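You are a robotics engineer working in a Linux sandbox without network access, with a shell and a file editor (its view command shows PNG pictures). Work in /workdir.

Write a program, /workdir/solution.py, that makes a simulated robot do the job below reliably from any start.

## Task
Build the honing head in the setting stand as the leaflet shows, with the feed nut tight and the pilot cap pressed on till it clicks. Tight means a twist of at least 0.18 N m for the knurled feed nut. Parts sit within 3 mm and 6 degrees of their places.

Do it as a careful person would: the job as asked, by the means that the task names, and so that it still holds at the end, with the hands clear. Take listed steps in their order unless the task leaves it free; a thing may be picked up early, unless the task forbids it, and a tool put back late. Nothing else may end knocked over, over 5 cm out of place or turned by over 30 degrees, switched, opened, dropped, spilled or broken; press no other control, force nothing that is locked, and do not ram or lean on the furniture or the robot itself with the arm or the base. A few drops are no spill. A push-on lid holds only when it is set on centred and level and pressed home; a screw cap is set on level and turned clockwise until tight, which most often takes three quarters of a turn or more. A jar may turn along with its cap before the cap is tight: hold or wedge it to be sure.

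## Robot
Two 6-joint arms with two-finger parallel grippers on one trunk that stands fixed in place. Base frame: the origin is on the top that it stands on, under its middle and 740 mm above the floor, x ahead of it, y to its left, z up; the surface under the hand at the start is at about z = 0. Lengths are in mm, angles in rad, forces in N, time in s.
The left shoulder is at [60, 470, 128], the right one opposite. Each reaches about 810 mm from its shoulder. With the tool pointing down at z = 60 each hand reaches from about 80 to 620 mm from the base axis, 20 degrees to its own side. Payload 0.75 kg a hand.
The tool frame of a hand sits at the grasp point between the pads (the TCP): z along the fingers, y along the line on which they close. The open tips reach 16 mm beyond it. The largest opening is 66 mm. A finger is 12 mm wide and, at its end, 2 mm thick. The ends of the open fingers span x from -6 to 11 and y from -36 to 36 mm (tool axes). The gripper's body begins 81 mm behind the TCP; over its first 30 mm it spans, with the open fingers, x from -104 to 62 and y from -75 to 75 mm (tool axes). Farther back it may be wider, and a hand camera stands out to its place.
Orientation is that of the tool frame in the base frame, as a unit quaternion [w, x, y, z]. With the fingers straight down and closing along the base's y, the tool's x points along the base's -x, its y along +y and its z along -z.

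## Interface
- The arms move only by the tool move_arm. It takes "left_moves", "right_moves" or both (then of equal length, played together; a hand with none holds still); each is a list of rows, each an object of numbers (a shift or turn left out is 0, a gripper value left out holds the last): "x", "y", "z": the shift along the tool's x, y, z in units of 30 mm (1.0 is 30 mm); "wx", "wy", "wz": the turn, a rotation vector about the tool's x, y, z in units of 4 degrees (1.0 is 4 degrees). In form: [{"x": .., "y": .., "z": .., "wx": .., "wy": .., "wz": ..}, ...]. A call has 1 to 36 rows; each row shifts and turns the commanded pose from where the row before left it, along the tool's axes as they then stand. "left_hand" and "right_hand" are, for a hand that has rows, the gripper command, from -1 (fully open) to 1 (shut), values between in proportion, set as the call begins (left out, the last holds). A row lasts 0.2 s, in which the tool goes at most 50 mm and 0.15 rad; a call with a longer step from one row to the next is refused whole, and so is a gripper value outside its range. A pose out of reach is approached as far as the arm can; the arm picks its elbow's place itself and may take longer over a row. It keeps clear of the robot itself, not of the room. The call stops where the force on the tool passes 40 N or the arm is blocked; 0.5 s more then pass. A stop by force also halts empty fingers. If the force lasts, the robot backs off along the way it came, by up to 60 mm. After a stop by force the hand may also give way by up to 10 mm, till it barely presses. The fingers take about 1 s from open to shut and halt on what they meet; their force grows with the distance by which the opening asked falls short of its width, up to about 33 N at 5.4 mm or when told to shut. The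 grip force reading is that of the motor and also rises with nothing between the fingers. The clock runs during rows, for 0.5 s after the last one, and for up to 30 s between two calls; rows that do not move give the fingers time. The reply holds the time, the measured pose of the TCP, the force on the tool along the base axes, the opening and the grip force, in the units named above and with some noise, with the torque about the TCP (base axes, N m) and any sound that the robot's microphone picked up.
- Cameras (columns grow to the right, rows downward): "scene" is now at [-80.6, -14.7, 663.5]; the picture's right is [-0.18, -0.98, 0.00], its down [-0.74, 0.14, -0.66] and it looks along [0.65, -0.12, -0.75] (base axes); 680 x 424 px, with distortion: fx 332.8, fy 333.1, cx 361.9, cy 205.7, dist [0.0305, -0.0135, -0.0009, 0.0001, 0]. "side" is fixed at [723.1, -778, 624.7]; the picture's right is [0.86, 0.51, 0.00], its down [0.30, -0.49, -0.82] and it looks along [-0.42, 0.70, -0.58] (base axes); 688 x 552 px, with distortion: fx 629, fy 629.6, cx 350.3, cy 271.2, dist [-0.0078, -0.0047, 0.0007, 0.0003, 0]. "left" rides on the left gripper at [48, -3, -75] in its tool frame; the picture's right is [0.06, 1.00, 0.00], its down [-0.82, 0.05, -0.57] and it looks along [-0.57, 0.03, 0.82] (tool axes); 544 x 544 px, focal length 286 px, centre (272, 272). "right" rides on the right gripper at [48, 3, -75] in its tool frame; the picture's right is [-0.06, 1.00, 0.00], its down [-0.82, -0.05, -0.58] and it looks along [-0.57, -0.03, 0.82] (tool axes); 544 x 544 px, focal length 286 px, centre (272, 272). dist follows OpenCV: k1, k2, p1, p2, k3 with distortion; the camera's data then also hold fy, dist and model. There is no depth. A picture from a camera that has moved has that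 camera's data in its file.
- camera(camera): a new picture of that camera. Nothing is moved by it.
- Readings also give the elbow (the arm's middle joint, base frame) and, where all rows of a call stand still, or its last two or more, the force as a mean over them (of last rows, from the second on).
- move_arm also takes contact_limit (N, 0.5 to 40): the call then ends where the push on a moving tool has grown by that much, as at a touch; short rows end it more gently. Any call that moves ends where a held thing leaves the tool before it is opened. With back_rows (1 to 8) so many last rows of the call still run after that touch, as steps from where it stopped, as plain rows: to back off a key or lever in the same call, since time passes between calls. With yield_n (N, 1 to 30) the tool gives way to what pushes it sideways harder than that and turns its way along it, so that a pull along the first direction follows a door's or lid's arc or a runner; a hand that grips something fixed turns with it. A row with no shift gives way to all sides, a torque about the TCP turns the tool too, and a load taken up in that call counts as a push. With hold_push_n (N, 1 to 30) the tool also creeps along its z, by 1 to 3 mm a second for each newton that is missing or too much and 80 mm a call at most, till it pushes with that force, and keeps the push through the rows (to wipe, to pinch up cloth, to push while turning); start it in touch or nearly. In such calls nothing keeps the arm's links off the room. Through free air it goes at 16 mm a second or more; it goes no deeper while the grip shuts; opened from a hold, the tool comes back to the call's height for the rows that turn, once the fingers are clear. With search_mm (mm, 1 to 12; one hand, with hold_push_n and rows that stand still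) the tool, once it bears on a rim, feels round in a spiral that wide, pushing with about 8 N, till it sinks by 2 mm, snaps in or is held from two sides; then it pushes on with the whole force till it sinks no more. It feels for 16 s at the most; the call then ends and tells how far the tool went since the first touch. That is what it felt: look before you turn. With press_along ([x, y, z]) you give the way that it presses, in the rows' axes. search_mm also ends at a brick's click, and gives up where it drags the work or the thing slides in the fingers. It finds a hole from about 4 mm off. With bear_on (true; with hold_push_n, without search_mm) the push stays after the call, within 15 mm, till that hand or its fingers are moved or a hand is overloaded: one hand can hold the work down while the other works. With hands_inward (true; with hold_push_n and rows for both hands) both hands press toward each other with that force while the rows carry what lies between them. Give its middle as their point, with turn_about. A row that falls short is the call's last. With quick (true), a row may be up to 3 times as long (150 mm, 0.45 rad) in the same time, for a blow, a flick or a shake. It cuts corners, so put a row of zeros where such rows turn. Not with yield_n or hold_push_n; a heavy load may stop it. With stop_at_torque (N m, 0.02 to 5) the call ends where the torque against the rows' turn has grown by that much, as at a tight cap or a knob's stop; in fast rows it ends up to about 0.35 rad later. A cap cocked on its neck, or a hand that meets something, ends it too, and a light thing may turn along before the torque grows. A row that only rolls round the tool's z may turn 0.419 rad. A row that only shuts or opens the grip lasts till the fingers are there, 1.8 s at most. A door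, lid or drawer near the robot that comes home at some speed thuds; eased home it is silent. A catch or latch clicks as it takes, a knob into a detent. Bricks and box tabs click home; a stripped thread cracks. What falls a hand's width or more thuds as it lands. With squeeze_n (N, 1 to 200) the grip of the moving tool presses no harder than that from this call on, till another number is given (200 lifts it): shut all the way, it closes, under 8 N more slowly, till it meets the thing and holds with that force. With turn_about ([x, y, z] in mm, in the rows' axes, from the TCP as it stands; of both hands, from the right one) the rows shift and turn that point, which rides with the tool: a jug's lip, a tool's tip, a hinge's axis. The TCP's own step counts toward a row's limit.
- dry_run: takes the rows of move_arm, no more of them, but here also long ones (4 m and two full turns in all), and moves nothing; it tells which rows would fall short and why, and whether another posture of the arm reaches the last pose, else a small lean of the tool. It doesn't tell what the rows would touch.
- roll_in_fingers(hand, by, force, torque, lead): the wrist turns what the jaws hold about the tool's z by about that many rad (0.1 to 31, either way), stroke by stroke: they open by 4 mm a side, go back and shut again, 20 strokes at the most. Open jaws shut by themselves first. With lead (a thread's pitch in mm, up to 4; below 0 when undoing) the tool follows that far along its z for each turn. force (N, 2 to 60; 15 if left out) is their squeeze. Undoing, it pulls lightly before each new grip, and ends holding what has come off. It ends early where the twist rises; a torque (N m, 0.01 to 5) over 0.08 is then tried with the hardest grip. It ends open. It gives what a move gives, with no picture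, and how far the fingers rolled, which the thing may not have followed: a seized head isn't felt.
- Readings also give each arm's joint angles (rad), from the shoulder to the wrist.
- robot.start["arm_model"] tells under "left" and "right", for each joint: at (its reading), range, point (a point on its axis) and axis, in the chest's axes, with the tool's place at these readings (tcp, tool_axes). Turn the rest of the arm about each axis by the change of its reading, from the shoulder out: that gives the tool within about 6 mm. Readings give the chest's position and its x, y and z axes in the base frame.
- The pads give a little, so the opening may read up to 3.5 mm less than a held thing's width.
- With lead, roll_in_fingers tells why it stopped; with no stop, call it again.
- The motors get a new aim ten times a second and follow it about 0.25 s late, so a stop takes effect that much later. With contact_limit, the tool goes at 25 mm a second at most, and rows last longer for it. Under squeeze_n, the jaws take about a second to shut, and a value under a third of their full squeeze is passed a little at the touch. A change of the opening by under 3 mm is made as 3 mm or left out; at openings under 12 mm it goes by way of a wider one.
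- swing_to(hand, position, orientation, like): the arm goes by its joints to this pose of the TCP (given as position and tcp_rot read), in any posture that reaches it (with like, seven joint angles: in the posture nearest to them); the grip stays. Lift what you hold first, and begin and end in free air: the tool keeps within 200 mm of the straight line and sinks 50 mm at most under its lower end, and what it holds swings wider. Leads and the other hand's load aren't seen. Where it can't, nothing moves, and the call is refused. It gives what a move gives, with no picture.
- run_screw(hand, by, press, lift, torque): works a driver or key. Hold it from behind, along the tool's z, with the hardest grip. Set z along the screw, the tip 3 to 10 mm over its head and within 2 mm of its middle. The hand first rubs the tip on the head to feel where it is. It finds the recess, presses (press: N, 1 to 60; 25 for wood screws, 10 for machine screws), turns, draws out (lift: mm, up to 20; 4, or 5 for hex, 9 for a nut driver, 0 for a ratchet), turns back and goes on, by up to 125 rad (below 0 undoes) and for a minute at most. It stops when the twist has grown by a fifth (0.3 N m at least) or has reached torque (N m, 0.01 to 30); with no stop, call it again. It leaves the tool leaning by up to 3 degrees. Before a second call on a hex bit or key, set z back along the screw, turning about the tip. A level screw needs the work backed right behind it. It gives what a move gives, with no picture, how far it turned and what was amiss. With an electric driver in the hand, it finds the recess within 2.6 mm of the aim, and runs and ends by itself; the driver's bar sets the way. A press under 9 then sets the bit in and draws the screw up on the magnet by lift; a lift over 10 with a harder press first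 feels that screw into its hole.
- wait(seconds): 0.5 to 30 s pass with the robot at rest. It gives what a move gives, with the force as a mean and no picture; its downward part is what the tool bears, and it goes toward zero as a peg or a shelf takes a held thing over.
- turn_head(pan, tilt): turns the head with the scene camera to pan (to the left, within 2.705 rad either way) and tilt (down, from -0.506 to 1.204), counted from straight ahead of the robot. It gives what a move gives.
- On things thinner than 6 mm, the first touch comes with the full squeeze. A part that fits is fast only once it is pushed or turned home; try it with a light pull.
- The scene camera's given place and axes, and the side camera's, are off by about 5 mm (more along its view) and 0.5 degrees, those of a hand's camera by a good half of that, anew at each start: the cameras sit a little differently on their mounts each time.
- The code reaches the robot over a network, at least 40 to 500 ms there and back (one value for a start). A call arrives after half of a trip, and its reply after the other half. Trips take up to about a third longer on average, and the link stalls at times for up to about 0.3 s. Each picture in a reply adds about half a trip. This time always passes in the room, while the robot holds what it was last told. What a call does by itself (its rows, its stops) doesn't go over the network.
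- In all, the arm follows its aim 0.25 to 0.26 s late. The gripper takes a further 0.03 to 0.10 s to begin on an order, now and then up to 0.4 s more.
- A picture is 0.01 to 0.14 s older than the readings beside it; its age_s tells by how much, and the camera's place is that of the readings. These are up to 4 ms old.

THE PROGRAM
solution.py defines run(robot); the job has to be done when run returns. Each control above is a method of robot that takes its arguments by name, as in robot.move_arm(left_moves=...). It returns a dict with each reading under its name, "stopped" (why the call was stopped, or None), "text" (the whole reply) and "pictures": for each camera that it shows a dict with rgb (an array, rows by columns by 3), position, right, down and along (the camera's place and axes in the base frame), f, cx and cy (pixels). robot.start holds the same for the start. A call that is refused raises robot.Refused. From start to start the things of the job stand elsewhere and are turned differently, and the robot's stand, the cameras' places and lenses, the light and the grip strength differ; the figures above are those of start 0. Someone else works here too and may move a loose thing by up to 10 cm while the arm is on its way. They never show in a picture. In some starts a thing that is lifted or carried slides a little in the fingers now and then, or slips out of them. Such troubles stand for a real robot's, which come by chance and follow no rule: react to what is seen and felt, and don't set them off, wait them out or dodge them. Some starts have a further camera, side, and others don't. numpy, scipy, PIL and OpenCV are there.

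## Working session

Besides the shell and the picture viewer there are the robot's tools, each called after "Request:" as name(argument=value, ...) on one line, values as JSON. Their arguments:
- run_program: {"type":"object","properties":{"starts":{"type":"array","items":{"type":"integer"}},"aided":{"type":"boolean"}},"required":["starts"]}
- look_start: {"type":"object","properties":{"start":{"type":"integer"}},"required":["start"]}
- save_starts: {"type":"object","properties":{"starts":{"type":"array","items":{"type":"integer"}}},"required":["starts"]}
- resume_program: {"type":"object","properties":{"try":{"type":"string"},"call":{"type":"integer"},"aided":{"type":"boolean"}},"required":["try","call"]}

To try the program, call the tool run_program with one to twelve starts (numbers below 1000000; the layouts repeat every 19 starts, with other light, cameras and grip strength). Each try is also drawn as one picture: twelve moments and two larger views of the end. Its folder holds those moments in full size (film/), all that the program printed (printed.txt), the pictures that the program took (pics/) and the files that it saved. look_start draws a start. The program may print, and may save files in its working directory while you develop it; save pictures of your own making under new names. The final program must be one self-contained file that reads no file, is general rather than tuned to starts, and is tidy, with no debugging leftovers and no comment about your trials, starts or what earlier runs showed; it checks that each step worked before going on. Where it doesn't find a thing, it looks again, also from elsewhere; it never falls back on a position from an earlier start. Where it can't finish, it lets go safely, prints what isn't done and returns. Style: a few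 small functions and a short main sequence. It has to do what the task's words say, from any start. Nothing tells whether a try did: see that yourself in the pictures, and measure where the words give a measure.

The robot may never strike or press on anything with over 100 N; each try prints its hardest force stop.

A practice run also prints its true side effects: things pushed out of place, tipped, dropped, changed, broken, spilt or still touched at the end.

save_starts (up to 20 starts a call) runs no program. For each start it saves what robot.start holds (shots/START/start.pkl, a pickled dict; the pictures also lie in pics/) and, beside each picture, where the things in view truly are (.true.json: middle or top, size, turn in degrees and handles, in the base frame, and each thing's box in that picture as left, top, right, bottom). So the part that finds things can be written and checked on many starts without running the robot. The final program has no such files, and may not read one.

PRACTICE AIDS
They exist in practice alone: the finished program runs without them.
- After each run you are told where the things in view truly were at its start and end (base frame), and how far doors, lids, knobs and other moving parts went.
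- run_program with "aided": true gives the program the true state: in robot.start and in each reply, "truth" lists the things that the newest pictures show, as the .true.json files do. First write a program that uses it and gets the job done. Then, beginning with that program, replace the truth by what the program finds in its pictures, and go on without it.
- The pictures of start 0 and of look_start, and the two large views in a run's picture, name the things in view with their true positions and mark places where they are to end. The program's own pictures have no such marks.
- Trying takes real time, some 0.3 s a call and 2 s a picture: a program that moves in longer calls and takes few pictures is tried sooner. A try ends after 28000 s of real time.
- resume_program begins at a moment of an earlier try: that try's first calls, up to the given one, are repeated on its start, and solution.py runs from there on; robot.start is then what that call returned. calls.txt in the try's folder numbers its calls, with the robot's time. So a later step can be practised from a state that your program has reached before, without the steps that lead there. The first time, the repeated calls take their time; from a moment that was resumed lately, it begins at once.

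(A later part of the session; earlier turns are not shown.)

```bash
cd /workdir; grep -v "   fit\|glide\|travel\|lower\|sight\|grip\|TRUTH" runs/021_start0/log.txt | cut -c1-170
```

```text
mount left 0.79 [ 45.99  -2.09 -75.56]
mount right 0.87 [ 48.3    2.86 -72.63]
layout {'robot': array([0., 0., 0.]), 'rack': array([340., 140.,   0.]), 'stone 0': array([340.,  65.,   6.]), 'stone 1': array([340., 115.,   6.]), 'stone 2': array([340
== prepared | call 21 t 29.30 cpu 2.28
examined body 0.54 [506.57 245.85  77.7 ] [-0. -0.  1.]
grasp body left 2.20 [ 0.38 -0.52 -0.77] 42
== body picked | call 38 t 54.20 cpu 3.94
seated? body 0.59 506 [ 0.16  0.15 -0.38]
== body | call 54 t 72.00 cpu 5.10
grasp stone left 1.52 [ 0.71  0.   -0.71] 11.80
== stone picked | call 64 t 90.30 cpu 8.08
seated? stone 0.43 171 [-0.17  0.    0.73]
== stone | call 80 t 111.10 cpu 9.19
grasp stone right 2.34 [ 0.62  0.   -0.79] 11.80
== stone picked | call 94 t 134.40 cpu 11.32
seated? stone 0.52 172 [-0.16 -0.22  0.4 ]
== stone | call 111 t 153.40 cpu 12.47
grasp stone left 2.87 [-0.61 -0.   -0.79] 11.80
== stone picked | call 122 t 173.20 cpu 13.80
seated? stone 0.74 27 [-0.3   0.   -0.08]
== stone | call 140 t 197.40 cpu 15.15
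grasp stone left 0.98 [ 0.71  0.   -0.71] 11.80
== stone picked | call 155 t 218.60 cpu 18.22
seated? stone 0.63 224 [-0.55 -0.39 -0.77]
== stone | call 169 t 236.20 cpu 19.15
grasp stone right 2.44 [-0.    0.62 -0.79] 11.80
== stone picked | call 182 t 257.40 cpu 20.00
seated? stone 0.87 28 [-0.15 -0.1  -0.41]
== stone | call 201 t 285.90 cpu 21.33
examined cone 0.56 [527.54 -45.04  25.06] [-0.  0.  1.]
grasp cone right 2.26 [ 0.3   0.3  -0.91] 16.80
== cone picked | call 219 t 320.50 cpu 23.33
seated? cone 0.61 85 [-0.13 -0.16  1.03]
== cone | call 243 t 349.00 cpu 24.31
examined cup 0.62 [ 208.24 -191.4     6.59] [-0. -0.  1.]
grasp cup right 1.61 [ 0.  0. -1.] 45
== cup picked | call 266 t 387.10 cpu 26.17
seated? cup 0.71 207 [ 0.44 -0.82  0.79]
== cup | call 290 t 414.30 cpu 27.45
examined spring 0.60 [ 213.02 -294.6     8.19] [-0. -0.  1.]
grasp spring right 1.69 [ 0.  0. -1.] 16
   SLIPPED
== spring picked | call 306 t 438.00 cpu 29.50
seated? spring 0.50 104 [0.49 0.16 0.74]
== spring | call 328 t 462.10 cpu 30.68
examined washer 0.63 [ 455.91 -395.89   20.96] [-0. -0.  1.]
grasp washer right 0.76 [ 0.  0. -1.] 26
== washer picked | call 344 t 484.00 cpu 33.18
seated? washer 0.61 121 [-0.11 -0.27  1.67]
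== washer | call 360 t 503.10 cpu 34.46
examined nut 0.46 [ 282.11 -499.69    6.96] [-0. -0.  1.]
grasp nut right 1.36 [ 0.  0. -1.] 32
   SLIPPED
== nut picked | call 380 t 528.60 cpu 35.74
   SLIPPED
seated? nut 0.67 177 [0.09 0.7  0.2 ]
== nut | call 396 t 547.20 cpu 36.93
   roll -2.19 -2.59 [-0.03, 0.08, -0.1] 45.60 False
   roll 5.20 2.58 [-0.27, 0.02, 0.09] 30.40 False
   roll -5.20 -2.60 [-0.08, 0.03, -0.09] 45.60 False
   roll 5.20 2.58 [-0.2, -0.01, 0.12] 30.40 False
   roll -5.20 -2.59 [-0.02, 0.03, -0.1] 45.60 False
   roll 5.20 2.57 [-0.18, 0.19, 0.07] 30.80 False
   roll -5.20 -2.60 [0.06, 0.01, -0.11] 46.00 False
   roll 5.20 2.57 [-0.12, 0.22, 0.06] 30.80 False
   roll -5.20 -2.60 [-0.07, 0.06, -0.05] 45.60 False
   roll 5.20 2.58 [0.02, -0.3, 0.15] 30.80 False
   roll -5.20 -2.60 [0.03, -0.08, -0.04] 46.00 False
   roll 5.20 2.59 [-0.1, -0.12, 0.12] 30.40 False
   roll -5.20 -2.59 [0.08, 0.03, -0.07] 45.60 False
   roll 5.20 2.58 [0.03, -0.04, 0.18] 30.40 False
   roll -5.20 -2.60 [0.04, -0.01, -0.11] 45.60 False
   >> 466 move_arm stopped in row 5 (right hand): the torque grew by the amount asked; the commanded pose is now the measured one
   roll 5.20 -0.96 [0.13, 0.17, -0.19] 30.80 True
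   roll 0.96 -0.02 [0.01, 0.05, 0.12] 46.00 False
   >> 475 move_arm stopped in row 4 (right hand): the torque grew by the amount asked; the commanded pose is now the measured one
   roll 0.40 0.13 [0.07, -0.04, -0.21] 30.40 True
   roll 0.25 0.36 [-0.03, -0.13, 0.46] 30.80 False
tight True 37.94
seated? nut 0.61 170 [ 0.38  0.04 -1.1 ]
== tight | call 480 t 669.60 cpu 38.06
examined cap 0.60 [538.06 -86.41  10.16] [-0.  0.  1.]
grasp cap right 3.10 [ 0.15  0.15 -0.98] 18
== cap picked | call 499 t 703.20 cpu 39.63
   press 0.11 10.50
   >> 514 move_arm heard: snap
   press 1.15 13.90
seated? cap 0.63 129 [-0.12  0.29  1.23]
== cap | call 518 t 722.60 cpu 40.80
```

View /workdir/runs/021_start0/film.png

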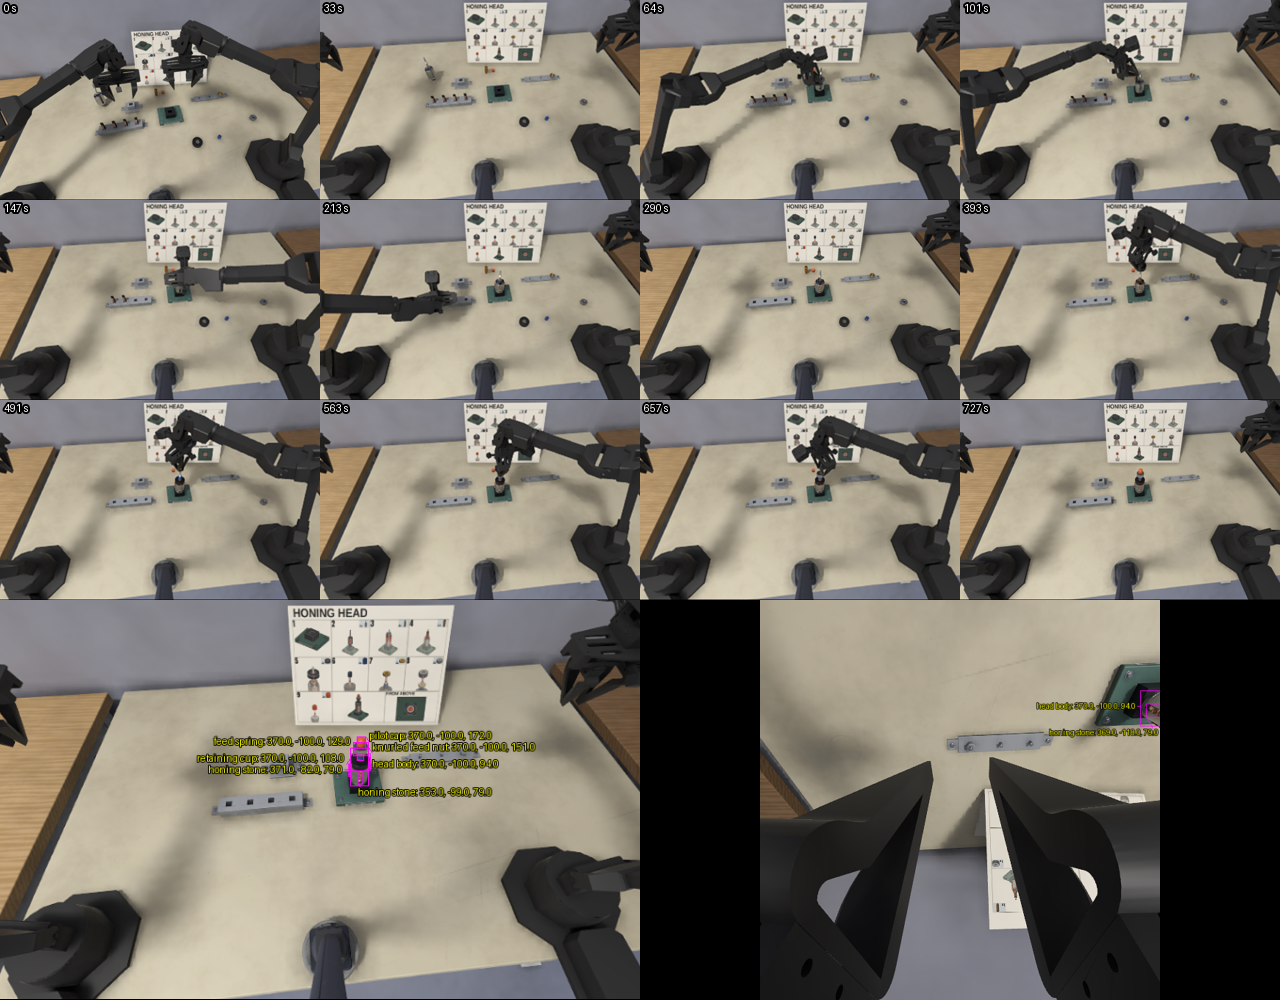

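```bash
cd /workdir; ls; ls dev dev/src; wc -l dev/src/* dev/x5.py dev/truthcell.py dev/dbg.py
```

```text
dev
layouts.txt
pics
runs
shots
solution.py
start0
dev:
build.py
crop.py
dbg.py
e1.py
e2.py
e3.py
e4.py
e5.py
e6.py
env.py
g1.py
g2.py
g3.py
g4.py
g5.py
g6.py
geo.py
k1.py
k2.py
k3.py
k4.py
k5.py
kin.py
kin_7_0.pkl
kin_7_12.pkl
lib0.py
lib1.py
logs.py
pnp.py
q1.py
q10.py
q2.py
q3.py
q4.py
q5.py
q6.py
q7.py
q8.py
q9.py
sheet.py
src
t1.py
t2.py
t3.py
t4.py
truthcell.py
vis.py
x1.py
x2.py
x3.py
x3a.py
x4a.py
x4b.py
x4c.py
x4d.py
x4e.py
x5.py

dev/src:
a_math.py
b_shapes.py
c_vision.py
d_arm.py
e_calib.py
f_cell.py
g_plan.py
h_find.py
i_steps.py
j_main.py
   87 dev/src/a_math.py
  269 dev/src/b_shapes.py
  153 dev/src/c_vision.py
  206 dev/src/d_arm.py
   69 dev/src/e_calib.py
  113 dev/src/f_cell.py
  111 dev/src/g_plan.py
   94 dev/src/h_find.py
  237 dev/src/i_steps.py
  108 dev/src/j_main.py
   31 dev/x5.py
   19 dev/truthcell.py
   66 dev/dbg.py
 1563 total
```

```bash
cd /workdir/dev; cat src/a_math.py src/b_shapes.py
```

```text
"""Builds the honing head in the setting stand.

The hand cameras are calibrated on the fingers and the arms' joint offsets on the fixtures. Every part is then
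found by fitting its edges in a picture, picked up, measured again in the fingers, set in place and checked.
Lengths are in mm and angles in rad; poses are 4 x 4 matrices in the base frame unless their name says otherwise.
"""
import functools
import itertools

import cv2
import numpy as np
from scipy.optimize import linear_sum_assignment
from scipy.spatial import ConvexHull, cKDTree
from scipy.spatial.transform import Rotation

cv2.setNumThreads(1)
DEG = np.pi / 180
RANDOM = np.random.default_rng(0)


class Failed(Exception):
    """A step did not work."""


# ---------------------------------------------------------------- poses

def frame(position=(0, 0, 0), turn=(0, 0, 0)):
    """The pose with this position and this rotation vector."""
    pose = np.eye(4)
    pose[:3, :3] = cv2.Rodrigues(np.array(turn, float))[0]
    pose[:3, 3] = position
    return pose


def shift(x=0, y=0, z=0):
    return frame((x, y, z))


def spin(angle):
    return frame(turn=(0, 0, angle))


def pitch(angle):
    return frame(turn=(0, angle, 0))


def twist(vector):
    return frame(vector[:3], vector[3:])


def untwist(pose):
    return np.concatenate([pose[:3, 3], cv2.Rodrigues(pose[:3, :3])[0].ravel()])


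def inv(pose):
    result = np.eye(4)
    result[:3, :3] = pose[:3, :3].T
    result[:3, 3] = -pose[:3, 3] @ pose[:3, :3]
    return result


def apply(pose, points):
    return np.asarray(points, float) @ pose[:3, :3].T + pose[:3, 3]


def norm(vectors):
    return np.linalg.norm(vectors, axis=-1)


def spread(x, y, z, rx, ry, rz):
    """The covariance of a pose from its standard deviations in mm and degrees."""
    return np.diag(np.square([x, y, z, rx * DEG, ry * DEG, rz * DEG]))


def carry_over(cov, pose):
    """A pose covariance given in some frame, seen from the frame that has this pose in it."""
    back = inv(pose)
    turn = back[:3, :3]
    adjoint = np.block([[turn, np.cross(back[:3, 3], turn.T).T], [np.zeros((3, 3)), turn]])
    return adjoint @ cov @ adjoint.T


def slopes_of(function, at):
    """How the pose function(at) moves, in its own frame, with each of its arguments."""
    back = inv(function(at))
    return np.array([untwist(back @ function(at + 1e-3 * step)) / 1e-3 for step in np.eye(len(at))]).T


# ---------------------------------------------------------------- shapes

class Shape:
    """What a camera sees of a thing (edges and round flanks) and the room it takes (convex solids)."""

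    def __init__(self, spacing):
        self.spacing = spacing
        self.points, self.tangents = np.zeros((0, 3)), np.zeros((0, 3))
        self.flanks, self.hulls, self.planes = [], [], []

    def steps(self, length, least=1):
        count = max(least, round(length / self.spacing))
        return (np.arange(count) + 0.5) / count

    def add(self, points, tangents):
        self.points, self.tangents = np.vstack([self.points, points]), np.vstack([self.tangents, tangents])
        return self

    def line(self, a, b):
        a, b = np.array(a, float), np.array(b, float)
        length = norm(b - a)
        along = 0.5 + self.steps(length - 1)[:, None] * (length - 1)
        return self.add(a + along * (b - a) / length, np.tile((b - a) / length, (len(along), 1)))

    def chain(self, corners, z):
        for a, b in zip(corners, corners[1:]):
            self.line((*a, z), (*b, z))
        return self

    def rectangle(self, x0, x1, y0, y1, z):
        return self.chain([(x0, y0), (x1, y0), (x1, y1), (x0, y1), (x0, y0)], z)

    def ring(self, radius, z, at=(0, 0), start=0, end=2 * np.pi):
        angles = start + self.steps(radius * (end - start), 6) * (end - start)
        cos, sin = np.cos(angles), np.sin(angles)
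        return self.add(np.c_[cos, sin, 0 * cos] * radius + (*at, z), np.c_[-sin, cos, 0 * cos])

    def flank(self, a, b, radius_a, radius_b):
        a, b = np.array(a, float), np.array(b, float)
        length = norm(b - a)
        self.flanks.append((a, (b - a) / length, radius_a, (radius_b - radius_a) / length, self.steps(length) * length))
        return self

    def solid(self, corners):
        self.hulls.append(np.array(corners, float))
        self.planes.append(np.unique(ConvexHull(corners).equations.round(5), axis=0))
        return self

    def box(self, x0, x1, y0, y1, z0, z1, edges="top foot sides"):
        for name, z in (("top", z1), ("foot", z0)):
            if name in edges:
                self.rectangle(x0, x1, y0, y1, z)
        if "sides" in edges:
            for x, y in itertools.product((x0, x1), (y0, y1)):
                self.line((x, y, z0), (x, y, z1))
        return self.solid(list(itertools.product((x0, x1), (y0, y1), (z0, z1))))

    def rod(self, r0, r1, z0, z1, edges="top foot sides", at=(0, 0)):
        for name, radius, z in (("top", r1, z1), ("foot", r0, z0)):
            if name in edges:
                self.ring(radius, z, at)
        if "sides" in edges:
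            self.flank((*at, z0), (*at, z1), r0, r1)
        return self.solid([(at[0] + radius * np.cos(angle), at[1] + radius * np.sin(angle), z)
                           for radius, z in ((r0, z0), (r1, z1)) for angle in np.arange(20) * np.pi / 10])

    def corners(self):
        return np.vstack(self.hulls)

    def middle(self):
        return (self.corners.min(0) + self.corners.max(0)) / 2

    def balls(self):
        """Middles and radii of balls that hold the solids."""
        middles = np.array([(hull.min(0) + hull.max(0)) / 2 for hull in self.hulls])
        return middles, np.array([norm(hull - middle).max() for hull, middle in zip(self.hulls, middles)])

    def outline(self, eye):
        """The edges and the flanks' outlines as seen from the eye, with their directions."""
        points, tangents = [self.points], [self.tangents]
        for foot, axis, radius, taper, along in self.flanks:
            height = (eye - foot) @ axis
            out = eye - foot - height * axis
            distance = max(norm(out), 1e-6)
            cos = np.clip((radius + taper * height) / distance, -1, 1)
            for side in (1, -1):
                normal = (cos * out + side * np.sqrt(1 - cos ** 2) * np.cross(axis, out)) / distance
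                points.append(foot + normal * radius + along[:, None] * (axis + taper * normal))
                tangents.append(np.tile((axis + taper * normal) * (abs(cos) < 0.97), (len(along), 1)))
        return np.vstack(points), np.vstack(tangents)

    def hides(self, points, eye, grown):
        """Which points the solids, grown by so much, hide from the eye."""
        hidden = np.zeros(len(points), bool)
        rays = eye - points
        for planes, middle, radius in zip(self.planes, *self.balls):
            near = np.flatnonzero(norm(np.cross(middle - points, rays)) < (radius + 2) * norm(rays))
            if len(near):
                rate = rays[near] @ planes[:, :3].T + 1e-9
                cut = -(points[near] @ planes[:, :3].T + planes[:, 3] - grown) / rate
                enters, leaves = np.where(rate < 0, cut, 0).max(1), np.where(rate > 0, cut, 1).min(1)
                hidden[near] |= np.maximum(enters, 0) < np.minimum(leaves, 1)
        return hidden

    def gap(self, points, radii, within=30):
        """The least distance of these balls from the solids, counted up to `within`."""
        least = within
        for planes, middle, radius in zip(self.planes, *self.balls):
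            near = norm(points - middle) < radius + radii + least
            if near.any():
                least = min(least, ((points[near] @ planes[:, :3].T + planes[:, 3]).max(1) - radii[near]).min())
        return least


def stand_shape():
    shape = Shape(2).box(-24, 24, -24, 24, 16, 42).rectangle(-9.8, 9.8, -9.8, 9.8, 42)
    corners = [(-47, -57), (47, -57), (47, 57), (-47, 57)]
    for a, b in zip(corners, corners[1:] + corners[:1]):
        shape.flank((*a, 13), (*b, 13), 3, 3).flank((*a, 5), (*b, 5), 3, 3)
    rounding = np.array([way for way in itertools.product((-1, 0, 1), repeat=3) if any(way)])
    shape.solid(np.vstack([3 * rounding / norm(rounding)[:, None] + (*a, z) for a in corners for z in (5, 13)]))
    for bolt in itertools.product((-37, 37), (-47, 47)):
        shape.ring(6, 17.2, bolt).rod(4.5, 4.5, 16, 21.2, "", bolt)
    return shape


def bolted(shape, ear, start, end):
    """Adds the two ears by which a fixture is bolted down."""
    for side in (1, -1):
        shape.box(-ear, ear, side * start, side * end, 0, 3.5, "top")
    return shape


def rack_shape():
    shape = bolted(Shape(2.5).box(-20, 20, -100, 100, 0, 26), 11.8, 100, 122.6)
    for y in POCKETS:
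        shape.rectangle(-7, 7, y - 7, y + 7, 26)
    return shape.ring(4.2, 6.7, (0, 112)).ring(4.2, 6.7, (0, -112))


def holder_shape():
    shape = Shape(2.5).box(-35, 35, -35, 35, 0, 6).box(-18, 18, -18, 18, 6, 32)
    return bolted(shape, 11.8, 35, 58)


def strip_shape():
    shape = bolted(Shape(2.5).box(-18, 18, -85, 85, 0, 6), 11.8, 85, 108)
    shape.rod(8, 8, 6, 18, "foot sides", (0, -60)).rod(3, 3, 18, 24, "", (0, -60))
    return shape.rod(3.5, 3.5, 6, 18, "top sides").rod(3.5, 3.5, 6, 18, "top sides", (0, 60))


def leaflet_shape():
    shape = Shape(8).chain([(-96, -210), (-96, 210)], 2).chain([(90, -210), (90, 210)], 265)
    shape.line((-96, 210, 2), (90, 210, 265)).line((-96, -210, 2), (90, -210, 265))
    return shape.solid([(x, y, z) for y in (-210, 210) for x, z in ((-96, 0), (-96, 3), (90, 265), (97, 0))])


def robot_shape():
    """The camera post and the feet of both arms."""
    shape = Shape(10).rod(50, 50, 0, 70, "").box(-110, 25, -25, 25, 70, 700, "")
    for y in (470, -470):
        shape.rod(104, 104, 0, 12, "", (60, y)).rod(72, 72, 12, 170, "", (60, y))
    return shape


def body_shape():
    shape = Shape(1.5).box(-8, 8, -8, 8, 0, 26, "foot sides").rod(21, 21, 26, 86, "foot sides").ring(9.65, 86)
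    slot = np.array([(20.6, -3.83), (15.25, -3.83), (15.25, -6.3), (11.6, -6.3)])
    for quarter in np.arange(4) * np.pi / 2:
        corners = np.vstack([slot, slot[::-1] * (1, -1)]) @ spin(quarter)[:2, :2].T
        shape.chain(corners, 86).chain(corners[[0, -1]], 32.5)
        shape.ring(20.2, 86, start=quarter + 0.19, end=quarter + np.pi / 2 - 0.19)
        for corner in corners[[0, -1]]:
            shape.line((*corner, 32.5), (*corner, 86))
    return shape.rod(3.8, 3.8, 86, 121.5, "sides").rod(3.9, 3.9, 121.5, 136.5).rod(3, 3, 136.5, 156, "top sides")


def stone_shape():
    """A stone with its abrasive towards +x."""
    shape = Shape(1).box(-5.8, -2.85, -5.9, 5.9, 0, 62, "sides").box(-5.8, 0.14, -3.4, 3.4, 0, 62, "")
    shape.box(-2.85, 5.65, -3.5, 3.5, 0, 50.7, "")
    for z, front in ((0, 5.65), (62, 0.14)):
        half = [(front, 3.4), (-2.85, 3.4), (-2.85, 5.9), (-5.8, 5.9)]
        shape.chain(half + [(x, -y) for x, y in half[::-1]] + half[:1], z)
    for y in (3.5, -3.5):
        shape.line((5.65, y, 0), (5.65, y, 50.7))
    return shape.chain([(0.14, 3.5), (5.65, 3.5), (5.65, -3.5), (0.14, -3.5)], 50.7)


def ring_shape(radius, height, bore):
    """A plain ring with chamfered rims."""
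    shape = Shape(1).rod(radius, radius, 0.6, height - 0.6).rod(radius - 0.7, radius - 0.7, 0, height, "")
    return shape.ring(bore, height).ring(bore, 0)


def cone_shape():
    shape = Shape(1).rod(6.3, 8.3, 0, 18, "foot sides").rod(8.4, 8.4, 18, 49.2, "top sides").rod(7.6, 7.6, 49, 50, "")
    return shape.ring(4.9, 50).ring(4.9, 0)


def cap_shape():
    return Shape(1).rod(9, 9, 0, 13.7).rod(9, 5, 13.7, 18, "top sides")


def finger_corners(opening, side):
    """The corners of one finger in the tool frame: four each at its tip, its knee and its root."""
    sections = ((-0.95, 9.04, 0, 1.3, 16), (-15.36, 16.91, 3.97, 19.5, -24), (-27, 27, 4, 22, -62))
    return np.array([(x, side * (opening / 2 + y), z) for x0, x1, y0, y1, z in sections
                     for x, y in ((x0, y0), (x1, y0), (x1, y1), (x0, y1))])


def fingers_shape(opening):
    shape = Shape(1)
    for side in (1, -1):
        corners = finger_corners(opening, side)
        for a, b in ((0, 1), (0, 4), (2, 6), (1, 2)):
            shape.line(corners[a], corners[b])
        shape.solid(corners[:8]).solid(corners[4:])
    return shape


def grid(xs, ys, zs):
    return np.array(list(itertools.product(xs, ys, zs)), float)


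@functools.lru_cache(maxsize=32)
def hand_balls(opening):
    """Middles and radii of balls that cover the hand, in the tool frame."""
    fingers = []
    for side in (1, -1):
        tip, knee, root = finger_corners(opening, side).reshape(3, 4, 3)
        for a, b, count in ((tip, knee, 11), (knee, root, 6)):
            for share in np.linspace(0, 1, count):
                section = a + share * (b - a)
                fingers += [section + part * (np.roll(section, 1, 0) - section) for part in (0, 1 / 3, 2 / 3)]
    groups = ((np.vstack(fingers), 0),
              (grid((-22, 0, 22), np.linspace(-66, 66, 11), (-90, -104)), 13),
              (grid((38, 52), (-8, 8), (-80, -95)), 16),
              (grid(np.linspace(-90, -45, 4), (-14, 14), np.linspace(-97, -160, 5)), 20),
              (grid((0,), (0,), (-130, -155, -180, -205)), 48))
    return np.vstack([points for points, _ in groups]), np.concatenate([[radius] * len(points) for points, radius in groups])


POCKETS = (-75, -25, 25, 75)
SHAPES = {"stand": stand_shape(), "rack": rack_shape(), "holder": holder_shape(), "strip": strip_shape(),
          "leaflet": leaflet_shape(), "robot": robot_shape(), "body": body_shape(), "stone": stone_shape(),
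          "cone": cone_shape(), "cup": ring_shape(22.5, 16, 9.7), "spring": ring_shape(8, 18, 5.3),
          "washer": ring_shape(13, 6, 5.2), "nut": ring_shape(16, 14, 5.3), "cap": cap_shape()}


class Thing:
    """A shape at a pose; `base` is the fixture that it is seated on, `exact` tells that a hand's camera has measured it."""

    def __init__(self, kind, pose, shape=None):
        self.kind, self.pose, self.shape = kind, pose, shape or SHAPES[kind]
        self.base, self.exact = None, False

    def at(self, pose):
        return Thing(self.kind, pose, self.shape)

    @property
    def middle(self):
        return apply(self.pose, self.shape.middle)
```

```bash
cd /workdir/dev; cat src/c_vision.py
```

```text
# ---------------------------------------------------------------- fitting shapes to pictures

class Fit:
    """A pose found in a picture, its information matrix and how well the edges agreed (0 to 1)."""

    def __init__(self, pose, info, score, count):
        self.pose, self.info, self.score, self.count = pose, info, score, count


class View:
    """A picture without distortion and the pose of its camera."""

    def __init__(self, picture):
        u, _, vt = np.linalg.svd(np.c_[picture["right"], picture["down"], picture["along"]])
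        self.pose = frame(picture["position"])
        self.pose[:3, :3] = u @ vt
        self.doubt = spread(4, 4, 6, 0.5, 0.5, 0.5)
        self.focal, self.centre = picture["f"], np.array([picture["cx"], picture["cy"]]) - 0.5
        self.image = np.asarray(picture["rgb"], np.float32)
        if picture.get("dist") is not None:
            lens, ideal = (np.array([[self.focal, 0, self.centre[0]], [0, fy, self.centre[1]], [0, 0, 1]])
                           for fy in (picture.get("fy", self.focal), self.focal))
            self.image = cv2.undistort(self.image, lens, np.asarray(picture["dist"], float), None, ideal)
        self.size = np.array(self.image.shape[1::-1])
        smooth = cv2.GaussianBlur(self.image, (0, 0), 0.6)
        self.dx, self.dy = cv2.Scharr(smooth, -1, 1, 0) / 32, cv2.Scharr(smooth, -1, 0, 1) / 32
        self.blockers = []

    def project(self, points, pose=np.eye(4)):
        seen = apply(inv(self.pose) @ pose, points)
        return seen[..., :2] / np.maximum(seen[..., 2:], 1e-3) * self.focal + self.centre

    def slopes(self, points, pose, normals):
        """How far the points' pixels move along the normals with each step of the pose."""
        local = inv(self.pose) @ pose
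        seen = apply(local, points)
        inward = -(normals * seen[:, :2]).sum(1) / seen[:, 2]
        moves = (np.c_[normals, inward] * self.focal / seen[:, 2:]) @ local[:3, :3]
        return np.hstack([moves, np.cross(points, moves)])

    def visible(self, thing, others):
        """The thing's edge points that can be seen and stand apart from each other, with their normals in the picture."""
        points, tangents = thing.shape.outline(apply(inv(thing.pose), self.pose[:3, 3]))
        pixels, depth = self.project(points, thing.pose), apply(inv(self.pose) @ thing.pose, points)[:, 2]
        runs = self.project(points + 0.1 * tangents, thing.pose) - pixels
        normals = runs[:, ::-1] * (1, -1) / np.maximum(norm(runs), 1e-9)[:, None]
        keep = np.flatnonzero((depth > 20) & (norm(runs) * depth > 0.025 * self.focal)
                              & (pixels > 4).all(1) & (pixels < self.size - 5).all(1))
        for other in [thing, *others, *self.blockers]:
            back = inv(other.pose)
            keep = keep[~other.shape.hides(apply(back @ thing.pose, points[keep]), apply(back, self.pose[:3, 3]),
                                           -0.12 if other is thing else 0.7)]
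        a, b = keep[cKDTree(pixels[keep]).query_pairs(3.0, output_type="ndarray").T]
        apart = np.abs(((pixels[a] - pixels[b]) * normals[a]).sum(1))
        crowded = (apart > 0.6) & (apart < 1.8) & (np.abs((normals[a] * normals[b]).sum(1)) > 0.9)
        keep = np.setdiff1d(keep, np.r_[a[crowded], b[crowded]])
        return points[keep], normals[keep]

    def match(self, pixels, normals, width):
        """For each pixel, how far along its normal the best edge within about `width` lies, and its weight."""
        reach = np.ceil(2.5 * width + 1)
        offsets, rise = np.arange(-reach, reach + 0.1, 0.5), 0
        for side in (-1, 0, 1):
            at = (pixels + side * normals[:, ::-1] * (1, -1))[:, None] + normals[:, None] * offsets[:, None]
            for image, part in ((self.dx, normals[:, :1, None]), (self.dy, normals[:, 1:, None])):
                rise = rise + cv2.remap(image, at.astype(np.float32), None, cv2.INTER_CUBIC) * part
        rise = np.sqrt((rise ** 2).mean(-1)) / 3
        middle = rise[:, 1:-1]
        peaks = (middle >= rise[:, :-2]) & (middle > rise[:, 2:]) & (middle > 1.5)
        merit = np.where(peaks, np.minimum(middle, 25) * np.exp(-0.5 * (offsets[1:-1] / width) ** 2), 0)
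        rows, best = np.arange(len(pixels)), merit.argmax(1)
        a, b, c = (rise[rows, best + k] for k in range(3))
        misses = offsets[best + 1] + 0.25 * (a - c) / np.minimum(a - 2 * b + c, -1e-6)
        return misses, np.where(merit[rows, best] > 0, b / (b + 5), 0)

    def edge_maps(self):
        """How clearly each pixel lies on an edge, for eight directions of its normal."""
        xx, xy, yy = ((a * b).sum(-1) for a, b in ((self.dx, self.dx), (self.dx, self.dy), (self.dy, self.dy)))
        across = [np.sqrt(np.abs(xx * float(np.cos(a) ** 2) + xy * float(np.sin(2 * a)) + yy * float(np.sin(a) ** 2)))
                  for a in np.arange(8) * np.pi / 8]
        clear = (np.maximum(across[k] - across[k - 4], 0) for k in range(8))
        return [cv2.copyMakeBorder(cv2.GaussianBlur(edge / (edge + 8), (0, 0), 1.2), *[MARGIN] * 4, cv2.BORDER_CONSTANT)
                for edge in clear]

    def votes(self, pixels, normals, reach):
        """How well these edge points fit for each shift of up to `reach` pixels."""
        bins = np.round(np.arctan2(normals[:, 1], normals[:, 0]) * 8 / np.pi).astype(int) % 8
        corners = np.clip(np.round(pixels).astype(int), 0, self.size - 1) + MARGIN - reach
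        span = 2 * reach + 1
        return sum(self.edge_maps[k][y:y + span, x:x + span] for k, (x, y) in zip(bins, corners)) / len(bins)


MARGIN = 100


def refine(view, thing, expected, cov, others=(), widths=(3, 2, 1.5, 1, 1)):
    """Moves the thing onto the picture's edges, starting at its pose and drawn towards the expected one."""
    pose, prior = thing.pose, np.linalg.inv(cov)
    for step, width in enumerate(widths):
        if step % 2 == 0:
            points, normals = view.visible(thing.at(pose), others)
            if len(points) < 12:
                return Fit(pose, 0 * prior, 0, 0)
        misses, strengths = view.match(view.project(points, pose), normals, width)
        slopes = view.slopes(points, pose, normals)
        weighted = slopes.T * strengths / (1 + (misses / (0.6 * width)) ** 2) / (3 * width ** 2)
        info = weighted @ slopes
        pose = pose @ twist(np.linalg.solve(info + prior, weighted @ misses + prior @ untwist(inv(pose) @ expected)))
    return Fit(pose, info, (strengths * np.exp(-0.5 * (misses / 0.7) ** 2)).mean(), len(points))


def surprise(pose, expected, cov):
    miss = untwist(inv(expected) @ pose)
    return miss @ np.linalg.solve(cov, miss)


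def seeds(view, thing, expected, cov, others, samples):
    """Poses drawn round the thing's pose, each slid to where the picture's edges suit it best, with their merit."""
    points, normals = view.visible(thing, others)
    if len(points) < 12:
        return []
    points, normals = (array[::max(1, len(array) // 110)] for array in (points, normals))
    middle = points.mean(0)
    slopes = view.slopes(np.array([middle, middle]), thing.pose, np.eye(2))
    blur = slopes @ cov @ slopes.T + 4 * np.eye(2)
    slide = cov @ slopes.T @ np.linalg.inv(blur)
    reach = int(min(3.5 * np.sqrt(blur.diagonal().max()), MARGIN))
    shifts = np.dstack(np.meshgrid(*[np.arange(-reach, reach + 1)] * 2))
    from_expected = shifts + view.project(middle, thing.pose) - view.project(middle, expected)
    cost = 0.003 * (from_expected @ np.linalg.inv(blur) * from_expected).sum(-1)
    found = []
    for index, draw in enumerate(RANDOM.multivariate_normal(np.zeros(6), cov, samples)):
        draw = (draw - slide @ slopes @ draw) * (index > 0)
        merit = view.votes(view.project(points, thing.pose @ twist(draw)), normals, reach) - cost
        best = np.unravel_index(merit.argmax(), merit.shape)
        found.append((merit[best], thing.pose @ twist(draw + slide @ shifts[best]), expected))
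    return found


def locate(view, thing, cov, others=(), guesses=None, samples=10):
    """The best fit of a thing that is near its pose, or near one of the guesses, within this covariance."""
    found = [seed for guess in guesses or [thing.pose] for seed in seeds(view, thing.at(guess), guess, cov, others, samples)]
    best = Fit(thing.pose, np.zeros((6, 6)), 0, 0)
    for _, pose, expected in sorted(found, key=lambda seed: -seed[0])[:3]:
        closer = seeds(view, thing.at(pose), pose, cov / 6, others, samples) or [(0, pose)]
        fit = refine(view, thing.at(max(closer, key=lambda seed: seed[0])[1]), expected, cov, others, (4, 3, 2, 1.5, 1, 1, 1))
        fit.score -= 0.002 * surprise(fit.pose, expected, cov)
        best = max(best, fit, key=lambda each: each.score)
    record(view, thing, cov, others, guesses, best)  #DBG
    return best
```

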